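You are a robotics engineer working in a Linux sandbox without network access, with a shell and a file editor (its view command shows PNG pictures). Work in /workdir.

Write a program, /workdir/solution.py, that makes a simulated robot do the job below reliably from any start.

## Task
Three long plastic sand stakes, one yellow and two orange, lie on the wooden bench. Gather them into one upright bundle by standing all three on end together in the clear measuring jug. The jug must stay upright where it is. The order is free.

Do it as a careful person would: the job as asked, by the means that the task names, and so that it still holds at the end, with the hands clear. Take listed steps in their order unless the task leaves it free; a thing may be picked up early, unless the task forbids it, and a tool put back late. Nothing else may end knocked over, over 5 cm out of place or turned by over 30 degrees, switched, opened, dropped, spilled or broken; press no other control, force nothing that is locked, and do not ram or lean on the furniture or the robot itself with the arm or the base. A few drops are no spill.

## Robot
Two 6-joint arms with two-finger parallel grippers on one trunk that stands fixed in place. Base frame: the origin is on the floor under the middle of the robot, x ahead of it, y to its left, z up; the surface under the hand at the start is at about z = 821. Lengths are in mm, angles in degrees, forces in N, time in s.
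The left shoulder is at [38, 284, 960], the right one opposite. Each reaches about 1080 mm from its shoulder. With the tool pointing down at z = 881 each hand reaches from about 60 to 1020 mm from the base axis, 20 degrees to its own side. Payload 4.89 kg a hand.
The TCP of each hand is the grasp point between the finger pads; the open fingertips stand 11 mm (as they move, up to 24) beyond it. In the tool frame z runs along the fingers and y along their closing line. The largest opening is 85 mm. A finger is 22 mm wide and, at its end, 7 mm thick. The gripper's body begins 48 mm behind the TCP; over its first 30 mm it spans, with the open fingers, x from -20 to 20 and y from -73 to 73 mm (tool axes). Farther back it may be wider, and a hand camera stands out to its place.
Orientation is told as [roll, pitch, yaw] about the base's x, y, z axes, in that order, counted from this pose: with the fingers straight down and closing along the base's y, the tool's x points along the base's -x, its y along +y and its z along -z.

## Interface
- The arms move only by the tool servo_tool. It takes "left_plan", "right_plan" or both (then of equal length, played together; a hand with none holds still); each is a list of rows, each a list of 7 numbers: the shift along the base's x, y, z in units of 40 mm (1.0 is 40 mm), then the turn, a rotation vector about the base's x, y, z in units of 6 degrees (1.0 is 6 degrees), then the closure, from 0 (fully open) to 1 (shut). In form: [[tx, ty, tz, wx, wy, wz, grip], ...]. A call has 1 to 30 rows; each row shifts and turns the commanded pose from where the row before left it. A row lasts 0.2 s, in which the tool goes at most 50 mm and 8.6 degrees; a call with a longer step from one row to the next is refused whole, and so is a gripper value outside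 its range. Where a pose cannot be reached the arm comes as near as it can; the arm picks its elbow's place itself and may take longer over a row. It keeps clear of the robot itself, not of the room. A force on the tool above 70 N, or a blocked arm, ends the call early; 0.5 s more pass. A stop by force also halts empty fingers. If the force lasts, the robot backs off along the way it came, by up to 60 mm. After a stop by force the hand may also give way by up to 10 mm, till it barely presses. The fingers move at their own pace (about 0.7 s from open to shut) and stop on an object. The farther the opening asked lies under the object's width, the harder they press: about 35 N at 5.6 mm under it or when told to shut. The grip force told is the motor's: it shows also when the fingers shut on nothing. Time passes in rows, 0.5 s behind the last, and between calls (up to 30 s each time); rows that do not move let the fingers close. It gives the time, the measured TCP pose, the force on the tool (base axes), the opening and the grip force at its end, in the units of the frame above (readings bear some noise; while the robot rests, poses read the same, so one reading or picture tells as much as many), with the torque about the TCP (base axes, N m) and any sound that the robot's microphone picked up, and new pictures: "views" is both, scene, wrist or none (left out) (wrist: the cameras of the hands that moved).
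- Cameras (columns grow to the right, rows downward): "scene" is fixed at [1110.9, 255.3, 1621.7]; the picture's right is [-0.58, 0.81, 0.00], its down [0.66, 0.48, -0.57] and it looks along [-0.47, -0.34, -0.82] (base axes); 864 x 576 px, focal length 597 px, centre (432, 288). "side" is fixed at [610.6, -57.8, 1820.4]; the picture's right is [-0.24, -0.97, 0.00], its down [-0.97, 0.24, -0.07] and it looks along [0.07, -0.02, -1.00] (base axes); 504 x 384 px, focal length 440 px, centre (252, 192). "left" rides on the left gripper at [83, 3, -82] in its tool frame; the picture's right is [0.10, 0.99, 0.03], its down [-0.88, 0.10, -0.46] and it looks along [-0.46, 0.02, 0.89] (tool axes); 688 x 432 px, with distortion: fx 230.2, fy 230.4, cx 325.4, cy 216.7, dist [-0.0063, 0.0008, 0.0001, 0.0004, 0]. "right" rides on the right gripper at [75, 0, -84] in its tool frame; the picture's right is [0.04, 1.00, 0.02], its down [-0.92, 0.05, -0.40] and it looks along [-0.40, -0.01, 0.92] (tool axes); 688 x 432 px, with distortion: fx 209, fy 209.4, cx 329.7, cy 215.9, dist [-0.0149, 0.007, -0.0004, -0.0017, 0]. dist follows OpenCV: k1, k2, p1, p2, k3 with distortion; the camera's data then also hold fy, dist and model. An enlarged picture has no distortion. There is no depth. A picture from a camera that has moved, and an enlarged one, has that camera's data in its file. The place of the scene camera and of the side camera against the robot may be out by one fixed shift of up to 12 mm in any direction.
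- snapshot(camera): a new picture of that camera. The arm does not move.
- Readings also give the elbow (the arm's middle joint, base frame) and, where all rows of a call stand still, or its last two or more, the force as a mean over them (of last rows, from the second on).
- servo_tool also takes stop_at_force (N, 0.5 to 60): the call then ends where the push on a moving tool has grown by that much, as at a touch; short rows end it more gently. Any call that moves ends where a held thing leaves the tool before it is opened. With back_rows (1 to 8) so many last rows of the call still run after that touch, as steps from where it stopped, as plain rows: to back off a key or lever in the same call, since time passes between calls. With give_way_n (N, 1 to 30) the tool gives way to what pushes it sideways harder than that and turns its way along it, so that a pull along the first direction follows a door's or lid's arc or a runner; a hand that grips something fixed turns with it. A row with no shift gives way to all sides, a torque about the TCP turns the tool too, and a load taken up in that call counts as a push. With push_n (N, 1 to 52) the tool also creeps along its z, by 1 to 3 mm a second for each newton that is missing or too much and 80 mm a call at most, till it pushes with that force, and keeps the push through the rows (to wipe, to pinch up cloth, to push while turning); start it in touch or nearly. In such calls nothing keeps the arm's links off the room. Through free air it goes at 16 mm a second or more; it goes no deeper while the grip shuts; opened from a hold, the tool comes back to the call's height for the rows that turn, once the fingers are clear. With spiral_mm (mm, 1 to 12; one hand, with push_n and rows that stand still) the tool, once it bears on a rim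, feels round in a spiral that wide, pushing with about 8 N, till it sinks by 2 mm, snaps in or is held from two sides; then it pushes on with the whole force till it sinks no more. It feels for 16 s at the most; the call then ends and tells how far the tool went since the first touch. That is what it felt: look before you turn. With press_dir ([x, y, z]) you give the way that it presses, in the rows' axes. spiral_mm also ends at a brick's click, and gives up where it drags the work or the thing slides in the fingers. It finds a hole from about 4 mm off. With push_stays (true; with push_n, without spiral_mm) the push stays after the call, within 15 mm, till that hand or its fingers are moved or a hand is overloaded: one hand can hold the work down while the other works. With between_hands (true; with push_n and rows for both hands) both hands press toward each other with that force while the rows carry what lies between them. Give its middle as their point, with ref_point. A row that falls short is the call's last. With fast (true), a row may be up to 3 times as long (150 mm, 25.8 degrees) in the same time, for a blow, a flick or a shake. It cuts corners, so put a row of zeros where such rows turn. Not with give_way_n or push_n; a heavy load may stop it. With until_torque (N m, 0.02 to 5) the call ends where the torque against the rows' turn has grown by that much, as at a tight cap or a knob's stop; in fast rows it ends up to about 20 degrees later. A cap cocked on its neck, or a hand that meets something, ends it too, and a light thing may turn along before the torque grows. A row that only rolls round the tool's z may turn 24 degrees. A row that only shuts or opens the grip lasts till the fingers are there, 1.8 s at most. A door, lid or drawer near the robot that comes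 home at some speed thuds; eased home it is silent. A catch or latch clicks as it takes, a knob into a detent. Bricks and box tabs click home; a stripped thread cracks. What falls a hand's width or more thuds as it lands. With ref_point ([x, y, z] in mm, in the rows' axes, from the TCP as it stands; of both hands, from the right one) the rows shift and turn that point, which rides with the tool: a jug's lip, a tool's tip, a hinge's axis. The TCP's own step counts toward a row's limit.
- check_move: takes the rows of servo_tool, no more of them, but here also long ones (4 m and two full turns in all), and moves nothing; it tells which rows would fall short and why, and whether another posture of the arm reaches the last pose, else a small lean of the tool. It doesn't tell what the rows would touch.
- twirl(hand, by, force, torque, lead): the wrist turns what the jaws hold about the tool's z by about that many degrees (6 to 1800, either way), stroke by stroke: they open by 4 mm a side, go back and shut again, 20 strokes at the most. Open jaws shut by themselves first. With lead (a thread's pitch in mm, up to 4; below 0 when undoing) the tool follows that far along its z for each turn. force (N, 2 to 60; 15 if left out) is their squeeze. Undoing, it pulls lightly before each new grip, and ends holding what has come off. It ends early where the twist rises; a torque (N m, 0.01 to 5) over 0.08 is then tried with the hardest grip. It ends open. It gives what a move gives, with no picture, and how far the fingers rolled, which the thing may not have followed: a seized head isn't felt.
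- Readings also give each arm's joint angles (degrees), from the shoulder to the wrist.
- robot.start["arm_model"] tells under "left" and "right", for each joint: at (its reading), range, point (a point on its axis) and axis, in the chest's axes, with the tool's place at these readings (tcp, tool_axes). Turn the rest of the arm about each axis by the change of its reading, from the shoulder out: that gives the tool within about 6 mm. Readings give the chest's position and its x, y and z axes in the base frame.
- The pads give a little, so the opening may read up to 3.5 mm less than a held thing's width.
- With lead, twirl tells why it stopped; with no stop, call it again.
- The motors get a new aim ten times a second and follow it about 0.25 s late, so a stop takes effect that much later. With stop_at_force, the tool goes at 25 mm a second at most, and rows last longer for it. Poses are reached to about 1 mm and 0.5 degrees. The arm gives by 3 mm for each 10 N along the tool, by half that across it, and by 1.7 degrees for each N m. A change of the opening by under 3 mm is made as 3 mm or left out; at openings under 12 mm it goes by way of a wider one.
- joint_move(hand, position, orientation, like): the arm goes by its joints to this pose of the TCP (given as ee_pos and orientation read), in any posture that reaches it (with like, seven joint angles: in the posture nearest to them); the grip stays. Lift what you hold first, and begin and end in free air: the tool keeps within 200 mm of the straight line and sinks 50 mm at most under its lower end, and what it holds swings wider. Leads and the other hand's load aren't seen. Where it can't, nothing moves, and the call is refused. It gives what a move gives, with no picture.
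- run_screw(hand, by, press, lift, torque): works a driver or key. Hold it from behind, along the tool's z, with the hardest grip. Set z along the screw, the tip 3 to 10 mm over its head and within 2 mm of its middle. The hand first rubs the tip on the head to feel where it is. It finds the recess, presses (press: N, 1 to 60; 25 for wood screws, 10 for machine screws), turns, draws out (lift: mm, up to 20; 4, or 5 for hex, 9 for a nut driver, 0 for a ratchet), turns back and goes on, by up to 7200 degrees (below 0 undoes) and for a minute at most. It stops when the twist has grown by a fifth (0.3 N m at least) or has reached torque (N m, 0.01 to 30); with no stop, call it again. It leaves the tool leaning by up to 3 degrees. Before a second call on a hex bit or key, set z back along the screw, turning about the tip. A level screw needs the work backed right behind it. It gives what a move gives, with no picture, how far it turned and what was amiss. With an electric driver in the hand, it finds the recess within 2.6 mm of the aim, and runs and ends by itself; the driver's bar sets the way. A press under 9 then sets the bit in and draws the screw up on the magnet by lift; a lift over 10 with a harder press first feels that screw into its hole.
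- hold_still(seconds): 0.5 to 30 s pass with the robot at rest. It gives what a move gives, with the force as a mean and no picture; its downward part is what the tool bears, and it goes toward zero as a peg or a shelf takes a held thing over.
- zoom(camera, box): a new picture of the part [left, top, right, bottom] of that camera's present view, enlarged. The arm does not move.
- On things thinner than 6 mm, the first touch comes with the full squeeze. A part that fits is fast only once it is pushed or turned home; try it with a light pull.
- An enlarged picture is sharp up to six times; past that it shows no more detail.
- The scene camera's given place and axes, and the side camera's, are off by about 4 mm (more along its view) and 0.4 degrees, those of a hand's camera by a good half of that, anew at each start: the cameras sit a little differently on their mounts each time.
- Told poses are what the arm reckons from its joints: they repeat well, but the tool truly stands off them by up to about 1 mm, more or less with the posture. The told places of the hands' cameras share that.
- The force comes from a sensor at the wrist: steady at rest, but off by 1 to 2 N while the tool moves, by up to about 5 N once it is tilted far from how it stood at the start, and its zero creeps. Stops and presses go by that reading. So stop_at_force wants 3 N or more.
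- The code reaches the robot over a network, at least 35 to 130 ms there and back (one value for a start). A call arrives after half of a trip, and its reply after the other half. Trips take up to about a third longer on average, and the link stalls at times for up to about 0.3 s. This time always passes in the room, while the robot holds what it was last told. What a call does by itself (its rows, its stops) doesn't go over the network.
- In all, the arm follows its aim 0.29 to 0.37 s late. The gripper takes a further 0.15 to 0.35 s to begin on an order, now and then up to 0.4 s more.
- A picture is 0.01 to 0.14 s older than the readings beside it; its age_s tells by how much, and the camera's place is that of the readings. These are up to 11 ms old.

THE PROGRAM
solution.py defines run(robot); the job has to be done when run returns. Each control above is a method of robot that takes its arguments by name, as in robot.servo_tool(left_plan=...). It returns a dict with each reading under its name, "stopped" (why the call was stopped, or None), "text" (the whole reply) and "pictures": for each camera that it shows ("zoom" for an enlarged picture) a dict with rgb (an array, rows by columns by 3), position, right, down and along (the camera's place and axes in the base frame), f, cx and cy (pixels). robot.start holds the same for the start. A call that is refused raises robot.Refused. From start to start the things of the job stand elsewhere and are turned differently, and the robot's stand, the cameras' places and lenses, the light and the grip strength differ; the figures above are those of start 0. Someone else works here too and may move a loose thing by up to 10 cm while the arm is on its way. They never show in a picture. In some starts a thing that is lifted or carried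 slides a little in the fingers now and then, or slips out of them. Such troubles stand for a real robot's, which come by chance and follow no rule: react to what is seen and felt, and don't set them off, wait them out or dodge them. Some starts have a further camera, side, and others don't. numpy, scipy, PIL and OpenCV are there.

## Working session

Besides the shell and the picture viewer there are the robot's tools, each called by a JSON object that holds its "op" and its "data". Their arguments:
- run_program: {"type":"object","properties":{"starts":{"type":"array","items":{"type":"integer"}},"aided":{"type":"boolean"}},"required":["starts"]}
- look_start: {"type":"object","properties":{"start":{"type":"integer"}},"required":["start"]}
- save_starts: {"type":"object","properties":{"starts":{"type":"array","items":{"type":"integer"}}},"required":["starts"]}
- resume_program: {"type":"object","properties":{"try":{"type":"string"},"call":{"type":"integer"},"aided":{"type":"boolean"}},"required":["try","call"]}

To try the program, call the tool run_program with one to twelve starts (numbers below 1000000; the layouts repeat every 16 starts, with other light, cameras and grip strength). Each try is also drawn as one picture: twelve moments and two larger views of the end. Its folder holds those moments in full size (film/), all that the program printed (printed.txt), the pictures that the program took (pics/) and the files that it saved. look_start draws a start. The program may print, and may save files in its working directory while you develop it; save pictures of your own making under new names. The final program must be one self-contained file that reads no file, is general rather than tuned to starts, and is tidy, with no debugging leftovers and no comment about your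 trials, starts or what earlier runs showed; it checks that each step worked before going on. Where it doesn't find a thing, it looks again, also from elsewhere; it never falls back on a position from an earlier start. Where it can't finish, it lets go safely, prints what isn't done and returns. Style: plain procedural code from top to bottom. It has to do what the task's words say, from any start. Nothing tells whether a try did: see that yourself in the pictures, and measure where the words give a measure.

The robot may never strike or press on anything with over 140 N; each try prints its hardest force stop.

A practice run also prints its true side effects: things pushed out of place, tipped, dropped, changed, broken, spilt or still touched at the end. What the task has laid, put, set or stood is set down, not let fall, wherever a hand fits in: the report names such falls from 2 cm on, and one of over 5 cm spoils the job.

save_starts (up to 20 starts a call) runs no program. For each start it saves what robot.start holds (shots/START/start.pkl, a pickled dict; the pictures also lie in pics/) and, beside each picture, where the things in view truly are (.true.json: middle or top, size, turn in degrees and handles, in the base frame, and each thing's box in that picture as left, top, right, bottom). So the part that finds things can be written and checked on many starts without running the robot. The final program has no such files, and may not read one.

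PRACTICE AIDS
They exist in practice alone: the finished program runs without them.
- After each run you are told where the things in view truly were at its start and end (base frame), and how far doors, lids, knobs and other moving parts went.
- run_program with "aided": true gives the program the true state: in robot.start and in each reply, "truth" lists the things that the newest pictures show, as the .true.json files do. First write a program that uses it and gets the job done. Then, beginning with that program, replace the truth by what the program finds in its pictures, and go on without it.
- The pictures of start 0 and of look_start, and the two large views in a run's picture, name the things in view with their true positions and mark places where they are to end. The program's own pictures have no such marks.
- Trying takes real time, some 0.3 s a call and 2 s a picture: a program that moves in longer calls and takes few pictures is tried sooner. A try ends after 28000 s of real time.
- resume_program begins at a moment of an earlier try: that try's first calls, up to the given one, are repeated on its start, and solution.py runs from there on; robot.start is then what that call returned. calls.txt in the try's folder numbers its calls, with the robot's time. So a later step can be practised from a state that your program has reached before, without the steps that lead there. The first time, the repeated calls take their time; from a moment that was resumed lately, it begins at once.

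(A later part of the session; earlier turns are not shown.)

```bash
cd /workdir && cat build.sh && cat parts/1_see.py
```

```text
cat parts/1_see.py parts/2_plan.py parts/3_act.py > clean.py
if [ "$1" = final ]; then cp clean.py solution.py; else cat clean.py parts/9_dev.py $2 > solution.py; fi
python3 -c "import solution"
"""Stand the three sand stakes on their points, side by side, in the clear measuring jug."""
import itertools

import cv2
import numpy as np
from scipy import ndimage, optimize
from scipy.spatial.transform import Rotation

HANDS = ("left", "right")
COLOURS = ("yellow", "orange", "orange")
UP = np.array([0.0, 0.0, 1.0])


# ---------------------------------------------------------------- geometry
# A pose is a pair: a point and a matrix whose columns are the axes.

def lattice(xs, ys, zs):
    return np.array(list(itertools.product(xs, ys, zs)), float)


def unit(v):
    return v / np.maximum(np.linalg.norm(v, axis=-1, keepdims=True), 1e-9)


def heading(degrees):
    a = np.radians(degrees)
    return np.stack([np.cos(a), np.sin(a), 0 * a], -1)


def bearing(v):
    return np.degrees(np.arctan2(v[..., 1], v[..., 0]))


def turn(axis, degrees):
    return Rotation.from_rotvec(np.multiply(axis, degrees), degrees=True).as_matrix()


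def placed(pose, points):
    return pose[0] + points @ pose[1].T


def compose(a, b):
    return placed(a, b[0]), a[1] @ b[1]


def inverse(pose):
    return -pose[0] @ pose[1], pose[1].T


def ramp(x, low, high):
    return np.clip((x - low) / (high - low), 0, 1)


def plane_grid(xs, ys, z):
    return np.stack(np.broadcast_arrays(xs[:, None], ys[None, :], z), -1).astype(float)


def climb(score, first, steps):
    """The nearest maximum of score, and its value."""
    first, steps = np.asarray(first, float), np.asarray(steps, float)
    x = np.zeros(len(first))
    for size in (1.0, -0.5):
        simplex = np.vstack([x, x + size * np.eye(len(x))])
        found = optimize.minimize(lambda d: -score(first + d * steps), x, method="Nelder-Mead",
                                  options={"initial_simplex": simplex, "xatol": 0.05, "fatol": 1, "maxfev": 250})
        x = found.x
    return first + x * steps, -found.fun


# The shapes at nominal size; their real size is measured. A stake's origin is the middle of
# its head, with x away from its point and z on the side of its rib.
STAKE_PARTS = (lattice((-7.5, 7.5), (-14, 14), (-8.5, 8.5)),
               np.vstack([lattice((-7.5, -168), (-10, 10), (-8.5, -4.5)), lattice([-192.5], [0], (-8.5, -4.5))]),
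               lattice((-7.5, -162), (-2, 2), (-4.5, 5.5)))
STAKE_POINT = np.array([-192.5, 0.0, -6.5])
STAKE_MIDDLE = np.array([-92.5, 0.0, 0.0])
JUG_HEIGHT, JUG_FOOT, JUG_RIM, JUG_WALL, JUG_FLOOR, JUG_HANDLE = 145.0, 50.5, 59.5, 3.0, 4.5, 97.0


# ---------------------------------------------------------------- pictures

MAP_STEP = 2.5
MAP_X, MAP_Y = np.arange(520, 1140, MAP_STEP), np.arange(-800, 800, MAP_STEP)


def project(view, points):
    d = np.asarray(points, float) - view["position"]
    depth = np.maximum(d @ view["along"], 5.0)
    x, y = d @ view["right"] / depth, d @ view["down"] / depth
    if view.get("dist") is not None:
        k1, k2, p1, p2, k3 = view["dist"]
        r2 = np.minimum(x * x + y * y, 3.0)
        gain = 1 + r2 * (k1 + r2 * (k2 + r2 * k3)) + 2 * np.clip(p1 * y + p2 * x, -0.02, 0.02)
        x, y = x * gain + p2 * r2, y * gain + p1 * r2
    return np.stack([view["cx"] + view["f"] * x, view["cy"] + view.get("fy", view["f"]) * y], -1)


def sample(image, pixels):
    """The image at these pixels; zero outside it."""
    spots = pixels.reshape(-1, pixels.shape[-2], 2).astype(np.float32)
    return cv2.remap(image, spots, None, cv2.INTER_LINEAR).reshape(pixels.shape[:-1] + image.shape[2:])


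def pixels_per_mm(view, point):
    return view["f"] / max((point - view["position"]) @ view["along"], 50.0)


def analyse(picture, camera, wood_points):
    """The picture with maps of what each pixel shows, judged against the colour of the bench."""
    view = dict(picture, camera=camera)
    smooth = cv2.GaussianBlur(np.asarray(picture["rgb"], np.float32), (0, 0), 0.8)
    logs = np.log(smooth + 12)
    hue = logs[..., :2] - logs[..., 1:]
    lit = ramp(smooth.max(-1), 45, 75)
    pixels = project(view, wood_points)
    tones = sample(hue, pixels)[sample(lit, pixels) > 0.99]
    tones = tones[(tones[:, 0] > -0.05) & (tones[:, 1] > 0.05) & (tones[:, 1] < 0.65)]
    wood = np.median(tones, axis=0) if len(tones) >= 20 else np.float32([0.18, 0.28])
    red, gold = hue[..., 0] - wood[0], hue[..., 1] - wood[1]
    view["lit"] = lit
    view["hue"] = np.dstack([np.clip(red, -0.3, 0.4), np.clip(gold, -0.4, 0.6)])
    view["orange"] = lit * ramp(red, 0.12, 0.28) * ramp(gold - np.maximum(red - 0.35, 0), -0.15, 0.05)
    view["yellow"] = lit * ramp(gold - 1.5 * np.maximum(red, 0), 0.16, 0.42) * ramp(abs(red - 0.02), 0.2, 0.13)
    view["wood"] = lit * ramp(abs(red), 0.14, 0.09) * ramp(abs(gold - red - 0.02), 0.17, 0.11)
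    view["warmth"] = red + gold + 0.35 * logs[..., 0]
    return view


def agreement(views, others, grid):
    """How alike the colours are that two sets of views see at the same points."""
    looks = {}
    for view in views + others:
        if id(view) not in looks:
            pixels = project(view, grid)
            looks[id(view)] = sample(view["hue"], pixels), sample(view["lit"], pixels)[..., None]
    alike = total = 1e-6
    for a, b in itertools.product(views, others):
        if a is not b:
            (hue_a, lit_a), (hue_b, lit_b) = looks[id(a)], looks[id(b)]
            alike += np.sum(lit_a * lit_b * hue_a * hue_b)
            total += np.sum(lit_a * lit_b * (hue_a ** 2 + hue_b ** 2)) / 2
    return alike / total


def find_bench_height(views, low, high):
    """The height of the plane in which the hand cameras' pictures coincide."""
    xs, ys = np.arange(600, 1000, 4.0), np.arange(-550, 600, 4.0)

    def best(heights):
        return max(heights, key=lambda z: agreement(views, views, plane_grid(xs, ys, z + 6)))
    return best(best(np.arange(low, high, 8.0)) + np.arange(-7.0, 8.0))


def find_camera_shift(view, hand_views, bench):
    """The shift of a fixed camera that brings its picture into line with the hand cameras'."""
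    grid = plane_grid(np.arange(600, 1000, 4.0), np.arange(-550, 600, 4.0), bench + 6)

    def score(shift):
        return agreement([dict(view, position=view["position"] + shift)], hand_views, grid) - 2e-5 * shift @ shift
    return climb(score, max(lattice((-12, 0, 12), (-12, 0, 12), [0]), key=score), (5, 5, 5))[0]


def top_view(views, key, grid):
    """One of the views' maps laid onto a plane, near views counting most."""
    total = weights = 0.0
    for view in views:
        pixels, offset = project(view, grid), view["position"] - grid
        weight = offset[..., 2] / np.sum(offset ** 2, -1) * view["f"]
        total = total + weight * sample(view[key], pixels)
        weights = weights + weight * sample(view["lit"], pixels)
    return (total / (weights + 0.02)).astype(np.float32)


# ---------------------------------------------------------------- finding the stakes

def stake_mask(view, pose, size, margin=0.0):
    """The window of the picture that holds a stake, and how much of each pixel in it the stake covers."""
    parts = [part * size + margin * np.sign(part - part.mean(0)) for part in STAKE_PARTS]
    outlines = [project(view, placed(pose, part)) for part in parts]
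    corners, limit = np.vstack(outlines), view["lit"].shape[::-1]
    low = np.clip(np.floor(corners.min(0)), 0, limit).astype(int)
    high = np.clip(np.ceil(corners.max(0)) + 1, 0, limit).astype(int)
    window = slice(low[1], high[1]), slice(low[0], high[0])
    if np.any(high <= low):
        return window, np.zeros((high - low)[::-1], np.float32)
    fine = int(np.clip(300 / np.sqrt(np.prod(high - low)), 1, 6))
    mask = np.zeros((high - low)[::-1] * fine, np.uint8)
    for outline in outlines:
        polygon = np.round((((outline - low + 0.5) * fine) - 0.5) * 8).astype(np.int32)
        cv2.fillConvexPoly(mask, cv2.convexHull(polygon), 255, cv2.LINE_8, 3)
    return window, cv2.resize(mask, tuple(map(int, high - low)), interpolation=cv2.INTER_AREA) / np.float32(255)


def stake_cover(views, colour, pose, size, margin=0.0):
    """Of a stake's outline in each view: the area that has its colour, the area in sight, and the whole."""
    covers = []
    for view in views:
        window, mask = stake_mask(view, pose, size, margin)
        covers.append((np.sum(mask * view[colour][window]), np.sum(mask * view["lit"][window]), mask.sum()))
    return np.array(covers, float).T


def fit_stake(views, colour, model, guesses, steps, stiffness):
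    """Vary model(values) -> (pose, size) from each guess till it fits the views. Gives the best values
    and their match: 1 for an outline full of the stake's colour with none of that colour around it."""
    areas = stake_cover(views, colour, *model(guesses[0]))[2] + 200

    def score(values, guess):
        coloured, in_sight, _ = stake_cover(views, colour, *model(values))
        return np.mean((2 * coloured - in_sight) / areas) - np.dot(stiffness, ((values - guess) / steps) ** 2)
    values = max((climb(lambda v: score(v, guess), guess, steps) for guess in guesses), key=lambda fit: fit[1])[0]
    body, near, far = (stake_cover(views, colour, *model(values), margin) for margin in (0, 5, 14))
    matches = body[0] / (body[1] + 1) - (far[0] - near[0]) / (abs(far[1] - near[1]) + 1)
    visible = body[1] > 0.25 * body[2] + 20
    return values, float(np.median(matches[visible])) if visible.any() else 0.0


def lying_pose(x, y, yaw, floor, size):
    axes = turn(UP, yaw)
    return np.array([x, y, floor + 8.5 * size]) - axes @ STAKE_MIDDLE * size, axes


def bar_candidates(image, grid, size, count):
    """Where the top view shows a bar of a stake's length with nothing of its colour around: (x, y, yaw)."""
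    reach = int(125 * size / MAP_STEP)
    offsets = plane_grid(*[np.arange(-reach, reach + 1) * MAP_STEP / size] * 2, 0)
    yaws, scores = np.arange(0, 180, 4), []
    for yaw in yaws:
        along, across = abs(offsets @ heading(yaw)), abs(offsets @ heading(yaw + 90))
        bar = (along < 96) & (across < 8)
        around = (along < 120) & (across < 30) & ((along > 108) | (across > 17))
        scores.append(cv2.filter2D(image, -1, bar / bar.sum() - around / around.sum(), borderType=cv2.BORDER_CONSTANT))
    best, which = np.max(scores, 0), np.argmax(scores, 0)
    found = []
    while len(found) < count and best.max() > 0.3:
        at = np.unravel_index(best.argmax(), best.shape)
        yaw, away = yaws[which[at]], grid - grid[at]
        found.append((*grid[at][:2], yaw))
        parallel = abs((yaws[which] - yaw + 90) % 180 - 90) < 20
        best[parallel & (abs(away @ heading(yaw)) < 170 * size) & (abs(away @ heading(yaw + 90)) < 20)] = 0
    return found


def fit_lying(views, colour, places, bench, size, sure_of_size):
    """The stake that lies at about one of these places (x, y, yaw)."""
    def model(v):
        return lying_pose(*v[:3], v[4], v[3]), v[3]
    stiffness = (0, 0, 0, 0.03 if sure_of_size else 0.001, 0.004)
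    guesses = [np.array([*place, size, bench]) for place in places]
    values, match = fit_stake(views, colour, model, guesses, (4, 4, 3, 0.03, 3), stiffness)
    return {"colour": colour, "pose": model(values)[0], "size": values[3], "place": values[:3], "match": match}


def same_place(a, b):
    offset = (a["place"] - b["place"]) * (1, 1, 0) @ b["pose"][1]
    return abs(offset[0]) < 100 and abs(offset[1]) < 12 and abs(a["pose"][1][:, 0] @ b["pose"][1][:, 0]) > 0.97


def find_lying(views, colour, count, bench, size, sure_of_size):
    """Up to count stakes of one colour that lie on the bench."""
    grid = plane_grid(MAP_X, MAP_Y, bench + 6)
    fits = [fit_lying(views, colour, [(x, y, yaw), (x, y, yaw + 180)], bench, size, sure_of_size)
            for x, y, yaw in bar_candidates(top_view(views, colour, grid), grid, size, count + 2)]
    stakes = []
    for fit in sorted(fits, key=lambda fit: -fit["match"]):
        if fit["match"] > 0.55 and abs(fit["size"] / size - 1) < 0.17 and not any(same_place(fit, s) for s in stakes):
            stakes.append(fit)
    return stakes[:count]


def find_standing(views, jug, size):
    """The stakes that stand in the jug: lines from its floor through its mouth, coloured in all views."""
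    feet = lattice(*[np.arange(-42, 43, 7)] * 2, [JUG_FLOOR])
    feet = jug["foot"] + feet[np.linalg.norm(feet[:, :2], axis=1) < JUG_FOOT - 4] * jug["size"]
    mouth = np.vstack([heading(np.arange(0, 360, 240 / r)) * r for r in (JUG_RIM - 9, JUG_RIM - 17, JUG_RIM - 28)])
    mouth = jug["foot"] + (mouth + JUG_HEIGHT * UP) * jug["size"]
    feet, mouth = np.repeat(feet, len(mouth), 0), np.tile(mouth, (len(feet), 1))
    axes = unit(mouth - feet)
    lines = feet[:, None] + axes[:, None] * np.linspace(25, 195, 14)[:, None] * size
    pixels = [project(view, lines) for view in views]
    stakes = []
    for colour, other in (("yellow", "orange"), ("orange", "yellow")):
        images = [np.maximum(ramp(view[colour], 0, 0.5), 0.4 * np.maximum(view[other], 1 - view["lit"])) for view in views]
        for _ in range(COLOURS.count(colour)):
            blurred = [cv2.GaussianBlur(image, (0, 0), 2.5 * pixels_per_mm(view, jug["foot"]))
                       for view, image in zip(views, images)]
            support = np.mean([sample(image, at).mean(-1) for image, at in zip(blurred, pixels)], 0)
            best = support.argmax()
            if support[best] < 0.56:
                break
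            side = unit(np.cross(UP, axes[best]) + 1e-6)
            pose = feet[best] - axes[best] * STAKE_POINT[0] * size, np.stack([axes[best], side, np.cross(axes[best], side)], -1)
            stakes.append({"colour": colour, "pose": pose, "size": size, "match": support[best]})
            for view, image in zip(views, images):
                window, mask = stake_mask(view, pose, size, 5)
                image[window] = np.minimum(image[window], 1 - 0.6 * mask)
    return stakes


# ---------------------------------------------------------------- finding the jug

def jug_cues(view, point):
    """Clear plastic dulls what lies behind it, most of all along its edges. Gives, per pixel, the slope
    (2 values) and curvature (3 values) of the picture's warmth, each relative to the contrast nearby."""
    blur = float(np.clip(1.3 * pixels_per_mm(view, point), 1.0, 3.0))
    warmth = cv2.GaussianBlur(view["warmth"], (0, 0), blur)
    dv, du = np.gradient(warmth * blur)
    (duv, duu), dvv = np.gradient(du * blur), np.gradient(dv * blur, axis=0)
    slope = 0.008 + np.sqrt(cv2.GaussianBlur(du ** 2 + dv ** 2, (0, 0), 2 * blur))
    return np.dstack([du, dv]) / slope[..., None], np.dstack([duu, 2 * duv, dvv]) / slope[..., None]


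def jug_evidence(view, cues, feet, size):
    """How plainly a view shows the jug's foot, sides and rim, for each of these places."""
    feet = feet.reshape(-1, 1, 3)
    ring = heading(np.arange(0, 360, 360 / (24 if len(feet) > 1 else 96)))
    sight = view["position"] - feet
    taper = (JUG_RIM - JUG_FOOT) / JUG_HEIGHT
    grazing = (JUG_FOOT * size + taper * sight[..., 2]) / np.linalg.norm(sight[..., :2], axis=-1).clip(1)
    rungs = np.linspace(0.05, 0.95, len(ring) // 3)[:, None]

    def edge(points, tangent, outward):
        pixels = project(view, points)
        along = project(view, points + tangent) - pixels
        normal = unit(along[..., ::-1] * (1, -1))
        normal *= np.sign(np.sum(normal * (project(view, points + outward) - pixels), -1, keepdims=True))
        u, v = normal[..., 0], normal[..., 1]
        slope, bend = sample(cues[0], pixels), sample(cues[1], pixels)
        return slope[..., 0] * u + slope[..., 1] * v, bend[..., 0] * u * u + bend[..., 1] * u * v + bend[..., 2] * v * v
    score = edge(feet + (ring * (JUG_FOOT - 1) + 3 * UP) * size, np.cross(UP, ring), ring)[0].mean(-1)
    score += 2 * edge(feet + (ring * (JUG_RIM - 1.5) + (JUG_HEIGHT - 1) * UP) * size, np.cross(UP, ring), ring)[1].mean(-1)
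    for side in (-1, 1):
        out = heading(bearing(sight) + side * np.degrees(np.arccos(np.clip(grazing, -1, 1))))
        wall = out * (JUG_RIM - JUG_FOOT) + JUG_HEIGHT * UP
        score += 0.5 * (grazing[:, 0] < 0.8) * edge(feet + (out * JUG_FOOT + rungs * wall) * size, unit(wall), out)[0].mean(-1)
    return score / 3


def find_jug(views, bench, size, near=None):
    """The jug's foot and size, with the strength of the evidence."""
    middle = np.array([830.0, 0.0, bench]) if near is None else near
    xs, ys = (np.arange(-span, span, 4.0) for span in ((250, 520) if near is None else (130, 130)))
    grid = plane_grid(middle[0] + xs, middle[1] + ys, bench)
    cues = [jug_cues(view, middle + 70 * UP) for view in views]
    votes = sum(ndimage.maximum_filter(jug_evidence(view, cue, grid, size).reshape(grid.shape[:2]), 3)
                for view, cue in zip(views, cues))

    def score(v):
        seen = [jug_evidence(view, cue, np.array([v[0], v[1], bench]), v[2])[0] for view, cue in zip(views, cues)]
        return np.mean(seen) - 5 * (v[2] - size) ** 2
    first = grid[np.unravel_index(votes.argmax(), votes.shape)]
    first = max(lattice(first[0] + np.arange(-4, 5, 4), first[1] + np.arange(-4, 5, 4), [size]), key=score)
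    values, strength = climb(score, first, (3, 3, 0.02))
    rival = votes[np.linalg.norm(grid[..., :2] - values[:2], axis=-1) > 30].max()
    return {"foot": np.array([*values[:2], bench]), "size": values[2], "strength": strength,
            "lead": votes.max() / max(rival, 1e-3)}


def find_handle(views, jug):
    """The direction in which the jug's handle stands out."""
    angles = np.arange(0, 360, 3.0)
    path = np.array([(JUG_HANDLE, z) for z in range(45, 130, 8)] + [(r, 135) for r in range(68, 95, 5)]) * jug["size"]
    points = jug["foot"] + heading(angles)[:, None] * path[:, :1] + path[:, 1:] * UP
    dullness = 0.0
    for view in views:
        aside = unit(np.cross(points - view["position"], np.where(path[:, 1:] < path[-1, 1], UP, heading(angles)[:, None])))
        warmth = cv2.GaussianBlur(view["warmth"], (0, 0), 2.5 * pixels_per_mm(view, jug["foot"]))
        spots = [project(view, points + aside * offset) for offset in (0, -18, 18)]
        on, left, right = (sample(warmth, pixels) for pixels in spots)
        plain = sample(view["wood"], spots[1]) * sample(view["wood"], spots[2])
        dullness = dullness + np.mean(plain * (np.clip(np.minimum(left, right) - on, 0, 0.08) - 0.025), -1)
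    return angles[ndimage.gaussian_filter1d(dullness, 1, mode="wrap").argmax()]
```

```bash
cd /workdir && cat parts/2_plan.py
```

```text
# ---------------------------------------------------------------- the arms

ARM_SIDE = {"left": 1, "right": -1}
ARM_BASE = {hand: np.array([60.0, 420.0 * side, 960.0]) for hand, side in ARM_SIDE.items()}
ARM_SPAN, ARM_OFFSET, WRIST_LINK, TOOL_LENGTH, TWIST_LIMIT = 809.0, 134.0, 100.0, 242.0, 172.0
FULL_GAP, PICK_GAP = 85.0, 54.0


def wrist(hand, point, pointing):
    """For a tool here: the wrist's centre, the axis of the elbow, and the direction of the wrist's link."""
    centre = point - TOOL_LENGTH * pointing
    out = centre - ARM_BASE[hand]
    aside = np.degrees(np.arcsin(ARM_OFFSET / np.linalg.norm(out[..., :2], axis=-1).clip(ARM_OFFSET)))
    across = heading(bearing(out) + ARM_SIDE[hand] * aside + 90)
    return centre, across, unit(np.cross(pointing, across))


def twist_of(hand, pose):
    """The angle of the arm's last joint."""
    x, z = pose[1][..., 0], pose[1][..., 2]
    link = wrist(hand, pose[0], z)[2]
    return np.degrees(np.arctan2(np.sum(np.cross(x, link) * z, -1), -np.sum(link * x, -1)))


def twisted(hand, point, pointing, twist):
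    """The tool's pose for this point, direction and angle of the last joint."""
    link = wrist(hand, point, pointing)[2]
    angle = np.radians(np.clip(twist, -TWIST_LIMIT, TWIST_LIMIT))[..., None]
    x = -link * np.cos(angle) - np.cross(pointing, link) * np.sin(angle)
    return point, np.stack([x, np.cross(pointing, x), pointing], -1)


def reachable(hand, pose, slack=0.0):
    pointing = pose[1][..., 2]
    centre, across, link = wrist(hand, pose[0], pointing)
    span = np.linalg.norm(centre - WRIST_LINK * link + ARM_SIDE[hand] * ARM_OFFSET * across - ARM_BASE[hand], axis=-1)
    return ((span > 220) & (span < ARM_SPAN + slack) & (abs(np.sum(pointing * across, -1)) < 0.93)
            & (abs(twist_of(hand, pose)) < TWIST_LIMIT + 0.1))


def within_reach(hand, pose, pivot=np.zeros(3)):
    """The pose, tipped outward about a point of the tool's frame by as much as it takes to reach it."""
    anchor, twist = placed(pose, pivot), twist_of(hand, pose)
    axis = unit(np.cross(pose[0] - ARM_BASE[hand], UP))
    for tip in range(0, 46, 3):
        axes = turn(axis, tip) @ pose[1]
        tipped = twisted(hand, anchor - axes @ pivot, axes[:, 2], twist)
        if reachable(hand, tipped):
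            break
    return tipped


def raised(hand, pose, by, pivot=np.zeros(3)):
    return within_reach(hand, (pose[0] + by * UP, pose[1]), pivot)


def between(hand, a, b, step=36.0):
    """The poses that lead from a to b: the point goes straight, and the last joint stays in its range."""
    twists = twist_of(hand, a), twist_of(hand, b)

    def poses(count):
        t = np.linspace(0, 1, count + 1)[:, None]
        return twisted(hand, a[0] + t * (b[0] - a[0]), unit(a[1][:, 2] + t * (b[1][:, 2] - a[1][:, 2])),
                       twists[0] + t[:, 0] * (twists[1] - twists[0]))
    trial = Rotation.from_matrix(poses(12)[1])
    angle = 12 * np.degrees((trial[1:] * trial[:-1].inv()).magnitude().max())
    points, axes = poses(int(np.ceil(max(np.linalg.norm(b[0] - a[0]) / step, angle / 7.5, 1))))
    return points[1:], axes[1:]


def fingertip_drop(axes, gap):
    """How far the fingertips' lowest corner lies below the TCP; they swing forward as they close."""
    reach = 24 - 57 * (1 - np.sqrt(1 - (gap / 114 - 0.1) ** 2))
    return abs(axes[2]) @ (10.0, gap / 2 + 6, reach)


# ---------------------------------------------------------------- keeping clear

CLUTTER_HEIGHT = 165.0


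def hand_balls(gap, held=None):
    """Balls (x, y, z, radius) in the tool's frame that enclose the hand and the stake it holds."""
    balls = [(x, gap / 2 + 7, z, 7) for x in (-5, 5) for z in (16, 6, -4, -14)]
    balls += [(0, gap / 2 + 17, -32, 14), (0, gap / 4 + 40, -54, 15), (0, gap / 8 + 51, -75, 14),
              (0, 14, -58, 21), (0, 20, -84, 22), (-44, 8, -95, 12), (-44, 8, -113, 12)]
    balls += [(x, -y, z, r) for x, y, z, r in balls]
    balls += [(81, 0, -101, 22), (0, 0, -125, 43), (0, 0, -160, 42), (0, 0, -200, 46), (0, 0, -TOOL_LENGTH, 62)]
    if held:
        spine = placed(held["pose"], np.linspace((0, 0, 0), STAKE_POINT, 14) * held["size"])
        balls += [(*point, r) for point, r in zip(spine, [14] + [10] * 11 + [6, 2])]
    return np.array(balls, float)


def segment_distance(points, a, b):
    t = np.clip((points - a) @ (b - a) / ((b - a) @ (b - a) + 1e-9), 0, 1)
    return np.linalg.norm(points - a - t[..., None] * (b - a), axis=-1)


def obstacle_distance(world, points, ignore):
    """From each point to the nearest of the jug's wall, handle and spout and the other stakes."""
    jug = world["jug"]
    local = (points - jug["foot"]) / jug["size"]
    profile = np.stack([np.linalg.norm(local[..., :2], axis=-1), local[..., 2]], -1)
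    out, top = heading(jug["handle"]), (JUG_HEIGHT - 10) * UP
    distance = jug["size"] * np.min([
        segment_distance(profile, np.array([JUG_FOOT - 1.5, 0]), np.array([JUG_RIM - 1.5, JUG_HEIGHT - 1.5])) - 1.5,
        segment_distance(local, out * (JUG_RIM + 10) + top, out * JUG_HANDLE + top) - 11,
        segment_distance(local, out * JUG_HANDLE + top, out * JUG_HANDLE + 40 * UP) - 11,
        np.linalg.norm(local + out * (JUG_RIM + 5) - top, axis=-1) - 10], axis=0)
    for stake in world["standing"] + world["lying"]:
        if stake is not ignore:
            head, shoulder = stake["pose"][0], placed(stake["pose"], 0.88 * STAKE_POINT * (1, 0, 0) * stake["size"])
            distance = np.min([distance, segment_distance(points, head, shoulder) - 6,
                               np.linalg.norm(points - head, axis=-1) - 10], axis=0)
    return distance


def clearance(world, hand, poses, balls, ignore=None, floor=-10.0):
    """The least room that hand, load and wrist keep in these poses; -1 if any pose is out of reach
    or brings a part lower than floor above the bench."""
    points, axes = poses[0].reshape(-1, 3), poses[1].reshape(-1, 3, 3)
    if not reachable(hand, (points, axes), 5.0).all():
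        return -1.0
    centre, across, link = wrist(hand, points, axes[..., 2])
    joints = [centre - WRIST_LINK * link + ARM_SIDE[hand] * offset * across for offset in (0, ARM_OFFSET)]
    centres = np.hstack([points[:, None] + balls[:, :3] @ axes.transpose(0, 2, 1), np.stack(joints, 1)])
    radii = np.append(balls[:, 3], (70, 70))
    if np.min(centres[..., 2] - radii) < world["bench"] + floor or min(j[:, 2].min() for j in joints) < world["bench"] + 100:
        return -1.0
    idle = watch_pose(world, other_hand(hand))
    to_idle = segment_distance(centres, idle[0] - 60 * idle[1][:, 2], idle[0] - 300 * idle[1][:, 2]) - 105
    return float(np.min(np.minimum(obstacle_distance(world, centres, ignore), to_idle) - radii))


def path_clearance(world, hand, path, balls, ignore=None, floor=-10.0):
    return min(clearance(world, hand, between(hand, a, b, 15.0), balls, ignore, floor) for a, b in zip(path, path[1:]))


def route(world, hand, start, goal, balls, ignore=None):
    """A way from start to goal: up, across above everything on the bench, and down. None if there is none."""
    least = min(4.0, *(clearance(world, hand, pose, balls, ignore) - 1 for pose in (start, goal)))
    for first, last in sorted(itertools.product((230, 290, 350, 410), repeat=2), key=sum):
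        up, over = (raised(hand, pose, max(world["bench"] + height * world["size"] - pose[0][2], 0))
                    for pose, height in ((start, first), (goal, last)))
        if (path_clearance(world, hand, [up, over], balls, ignore, CLUTTER_HEIGHT * world["size"]) > 22
                and min(path_clearance(world, hand, leg, balls, ignore) for leg in ([start, up], [over, goal])) > least):
            return [up, over, goal]
    return None


def unproven(world, pose, balls):
    """The share of the hand's lower parts behind which no camera has seen bare bench."""
    low = balls[(balls[:, 2] > -110) & (balls[:, 2] < 0)]
    rim = np.vstack([0.8 * heading(np.arange(0, 360, 90)) - 0.6 * UP, -UP])
    points = placed(pose, low[:, :3])[:, None] + (low[:, 3, None, None] + 3) * rim
    return np.mean(np.max([sample(view["wood"], project(view, points)) for view in world["views"]], 0) < 0.6)


def other_hand(hand):
    return HANDS[hand == HANDS[0]]


def aimed(point, pitch, yaw):
    """The tool tipped up from straight down by pitch, toward yaw, with its camera trailing."""
    return np.array(point, float), turn(UP, yaw) @ turn((0, 1, 0), -pitch) @ np.diag([-1.0, 1.0, -1.0])


def watch_pose(world, hand):
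    """Where a hand waits, out of the other's way, with its camera on the jug."""
    yaw = -55 * ARM_SIDE[hand]
    return within_reach(hand, aimed(world["watched"] - 410 * heading(yaw) + 350 * UP, 58, yaw))


# ---------------------------------------------------------------- planning

def grasp_pose(hand, stake, grip, bench):
    """The tool's pose for a grip on a lying stake, or None where the last joint can't turn that far.
    The grip tells its place along the stake, the camera's side, and the hand's lean along and across."""
    along, flip, tilt, roll = grip
    axes = stake["pose"][1] @ turn((1, 0, 0), roll) @ turn((0, 1, 0), tilt) @ turn(UP, flip) @ np.diag([1.0, -1.0, -1.0])
    target = placed(stake["pose"], np.array([along * stake["size"], 0, 0]))
    height = bench + grip_height(axes, grip, stake["size"]) - target[2]
    pose = target + axes[:, 2] * height / axes[2, 2], axes
    return twisted(hand, pose[0], axes[:, 2], twist_of(hand, pose))


def grip_height(axes, grip, size):
    """The TCP's height over the bench: fingertips just clear of it at the head, and of the blade at the rib."""
    return fingertip_drop(axes, 28 * size) + 1.2 if grip[0] == 0 else fingertip_drop(axes, 4) + 4 * size + 1.5


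def grasp_options(world, stake, grips):
    """Those grips that a hand can reach and lift from, as (cost, hand, grip, pose), the best first."""
    options, balls = [], hand_balls(PICK_GAP)
    for hand, grip in itertools.product(HANDS, grips):
        pose = grasp_pose(hand, stake, grip, world["bench"])
        if reachable(hand, pose):
            room = path_clearance(world, hand, [raised(hand, pose, 200), raised(hand, pose, 70), pose], balls, stake)
            if room > 5:
                cost = (0.25 * abs(grip[2] - 8) + 0.6 * abs(grip[3]) + 1.5 * max(16 - room, 0)
                        + 150 * unproven(world, pose, balls) + 0.01 * np.linalg.norm(pose[0] - ARM_BASE[hand]))
                options.append((cost, hand, grip, pose))
    return sorted(options, key=lambda option: option[0])


def in_hand(stake, pose):
    return dict(stake, pose=compose(inverse(pose), stake["pose"]))


def stances(world):
    """Ways for one more stake to stand in the jug, as arrays: its point, where it rests on the rim, and a cost.
    It should lean steadily on the rim, with its weight well inside the jug's foot, right beside the others."""
    jug, size = world["jug"], world["size"]
    x, y, angle = lattice(*[np.arange(-30, 31, 6)] * 2, np.arange(-180, 180, 5)).T
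    feet = np.stack([x, y, 0 * x + JUG_FLOOR], -1) * jug["size"]
    rests = (heading(angle) * (JUG_RIM - JUG_WALL - 3) + JUG_HEIGHT * UP) * jug["size"]
    axes = unit(rests - feet)
    lean = np.degrees(np.arccos(axes[:, 2]))
    askew = abs((bearing(axes) - angle + 180) % 360 - 180)
    overhang = np.linalg.norm((feet + 100 * size * axes)[:, :2], axis=1) / jug["size"]
    cost = abs(lean - 18) + 0.15 * askew + 1.5 * np.maximum(overhang - 39, 0) + 0.04 * abs(angle)
    heads = jug["foot"] + feet - STAKE_POINT[0] * size * axes
    for stake in world["standing"]:
        cost += 0.4 * np.linalg.norm(heads - stake["pose"][0], axis=1) / len(world["standing"])
    steady = (lean > 12) & (lean < 26) & (askew < 24) & (np.hypot(x, y) < 32)
    return jug["foot"] + feet[steady], jug["foot"] + rests[steady], cost[steady]


def plan_release(world, hand, held, twist, ignore=None):
    """The cheapest way to stand the held stake in the jug: (cost, pose above it, pose in it), or None."""
    feet, rests, stance_cost = stances(world)
    point = placed(held["pose"], STAKE_POINT * held["size"])
    spine = held["pose"][1][:, 0]
    side = unit(np.cross(UP, spine))
    own_axes = np.stack([spine, side, np.cross(spine, side)], -1)
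    radial = bearing(world["jug"]["foot"] - ARM_BASE[hand])
    options = []
    for short, swing in itertools.product((9, 17, 27), range(-45, 46, 15)):
        axis = unit(rests - feet - short * unit((rests - feet) * (1, 1, 0)))
        side = unit(np.cross(heading(radial + swing), axis))
        axes = np.stack([axis, side, np.cross(axis, side)], -1) @ own_axes.T
        poses = feet - axes @ point, axes
        sideways = abs((bearing(axis) - radial - swing + 180) % 360 - 180)
        cost = (stance_cost + 0.2 * short + 0.05 * abs(swing) + 0.08 * sideways + 0.3 * np.maximum(sideways - 45, 0)
                + 0.01 * abs(twist_of(hand, poses) - twist))
        options += [(cost[i], poses[0][i], axes[i]) for i in np.flatnonzero(reachable(hand, poses) & (sideways < 100))]
    gap = 28 * held["size"] + 12
    balls, bare, best = hand_balls(gap, held)[:-1], hand_balls(gap), None
    balls[len(bare):, 3] -= 1
    for cost, *pose in sorted(options, key=lambda option: option[0])[:2500]:
        if best and cost > best[0]:
            break
        room = stake_room(world, pose, held)
        if room < 0:
            continue
        cost += max(6 - room, 0)
        room = clearance(world, hand, pose, bare, ignore)
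        cost += 1.5 * max(12 - room, 0)
        if room > 4 and (not best or cost < best[0]):
            above = raised(hand, pose, (JUG_HEIGHT + 28) * world["jug"]["size"], point)
            way = between(hand, above, pose, 20.0)
            if clearance(world, hand, way, bare, ignore) > 4 and min(stake_room(world, p, held) for p in zip(*way)) > -3:
                best = cost, above, tuple(pose)
    return best


def stake_room(world, pose, held):
    """The room between the held stake and those that stand in the jug."""
    spine = placed(compose(pose, held["pose"]), np.linspace((0, 0, 0), 0.9 * STAKE_POINT, 10) * held["size"])
    widths = np.array([27] + [20] * 9) * held["size"]
    rooms = [segment_distance(spine, s["pose"][0], placed(s["pose"], STAKE_POINT * (0.9, 0, 0) * s["size"])) - widths
             for s in world["standing"]]
    return np.min(rooms) if rooms else 50.0


def show_pose(world, hand, above):
    """Where the held stake is looked at: beside the jug, over the bench, as it will enter."""
    return within_reach(hand, (above[0] + (0, 130 * ARM_SIDE[hand], 0), above[1]))


def plan_insertion(world, stake):
    """The cheapest way to take this stake by its head and stand it in the jug, or None."""
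    best = None
    grips = itertools.product([0], [0], (-8, 0, 8, 16), (0, -8, 8))
    for cost, hand, grip, pose in grasp_options(world, stake, grips):
        if best and cost > best["grasp cost"] + 2.5:
            break
        held = in_hand(stake, pose)
        release = plan_release(world, hand, held, twist_of(hand, pose), stake)
        if release and (not best or cost + release[0] < best["cost"]):
            if route(world, hand, raised(hand, pose, 40), show_pose(world, hand, release[1]), hand_balls(28, held), stake):
                best = {"stake": stake, "hand": hand, "grip": grip, "goal": show_pose(world, hand, release[1]),
                        "grasp cost": cost, "cost": cost + release[0]}
    return best


def free_places(world, stake):
    """Where the stake could lie on bare bench, handy for the jug; as stakes, the handiest first."""
    bench, size = world["bench"], stake["size"]
    grid = plane_grid(MAP_X, MAP_Y, bench)
    own = segment_distance(grid, stake["pose"][0], placed(stake["pose"], STAKE_POINT * size)) < 28
    wood, colour = (top_view(world["views"], key, grid) for key in ("wood", stake["colour"]))
    room = MAP_STEP * ndimage.distance_transform_edt(np.pad(wood + own * colour > 0.4, 1))[1:-1, 1:-1]
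    room = np.minimum(room, obstacle_distance(world, grid + 8 * UP, stake)).astype(np.float32)
    places = lattice(MAP_X[::8], MAP_Y[::12], range(0, 360, 30))
    spines = places[:, None] + heading(places[:, 2])[:, None] * np.linspace(-100, 100, 9)[:, None] * size
    margin = sample(room, (spines[..., 1::-1] - (MAP_Y[0], MAP_X[0])) / MAP_STEP).min(-1)
    to_jug = np.linalg.norm(spines[..., :2] - world["jug"]["foot"][:2], axis=-1)
    to_arm = np.min([np.linalg.norm(spines[:, -1, :2] - base[:2], axis=-1) for base in ARM_BASE.values()], 0)
    cost = abs(to_jug[:, -1] - 230) + 0.5 * to_arm - 3 * np.minimum(margin, 50)
    order = [i for i in np.argsort(cost) if margin[i] > 18 and to_jug[i].min() > 110 and to_jug[i, -1] > 170]
    return [dict(stake, pose=lying_pose(*places[i], bench, size), place=places[i]) for i in order]


def plan_shift(world, stake):
    """For a stake that can't go straight to the jug: a way to lay it where it can. None if there is none."""
    places = free_places(world, stake)
    others = [s for s in world["lying"] if s is not stake]
    grips = itertools.product((-70, 0, -110, -145), (0, 180), (0, -15, 15), (0, -8, 8))
    handy = {}
    for cost, hand, grip, pose in grasp_options(world, stake, grips)[:30]:
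        balls = hand_balls(PICK_GAP, in_hand(stake, pose))
        for i, place in enumerate(places[:300]):
            goal = grasp_pose(hand, place, grip, world["bench"])
            if not handy.get(i, len(handy) < 8) or not reachable(hand, goal) or clearance(world, hand, goal, balls, stake) < 15:
                continue
            if i not in handy:
                handy[i] = plan_insertion(dict(world, lying=others + [place]), place) is not None
            if handy[i] and route(world, hand, raised(hand, pose, 40), raised(hand, goal, 40), balls, stake):
                return {"stake": stake, "hand": hand, "grip": grip, "goal": raised(hand, goal, 40), "lay": goal,
                        "grasp cost": cost, "cost": cost}
    return None


def plan_next(world):
    """What to do next: the easiest insertion, unless a stake had better be laid elsewhere first."""
    plans = [plan for plan in (plan_insertion(world, stake) for stake in world["lying"]) if plan]
    best = min(plans, key=lambda plan: plan["cost"], default=None)
    if best and best["grasp cost"] < 35:
        return best
    for stake in world["lying"]:
        shift = plan_shift(world, stake)
        if shift and (not best or shift["grasp cost"] < best["grasp cost"] - 15):
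            return shift
    return best
```

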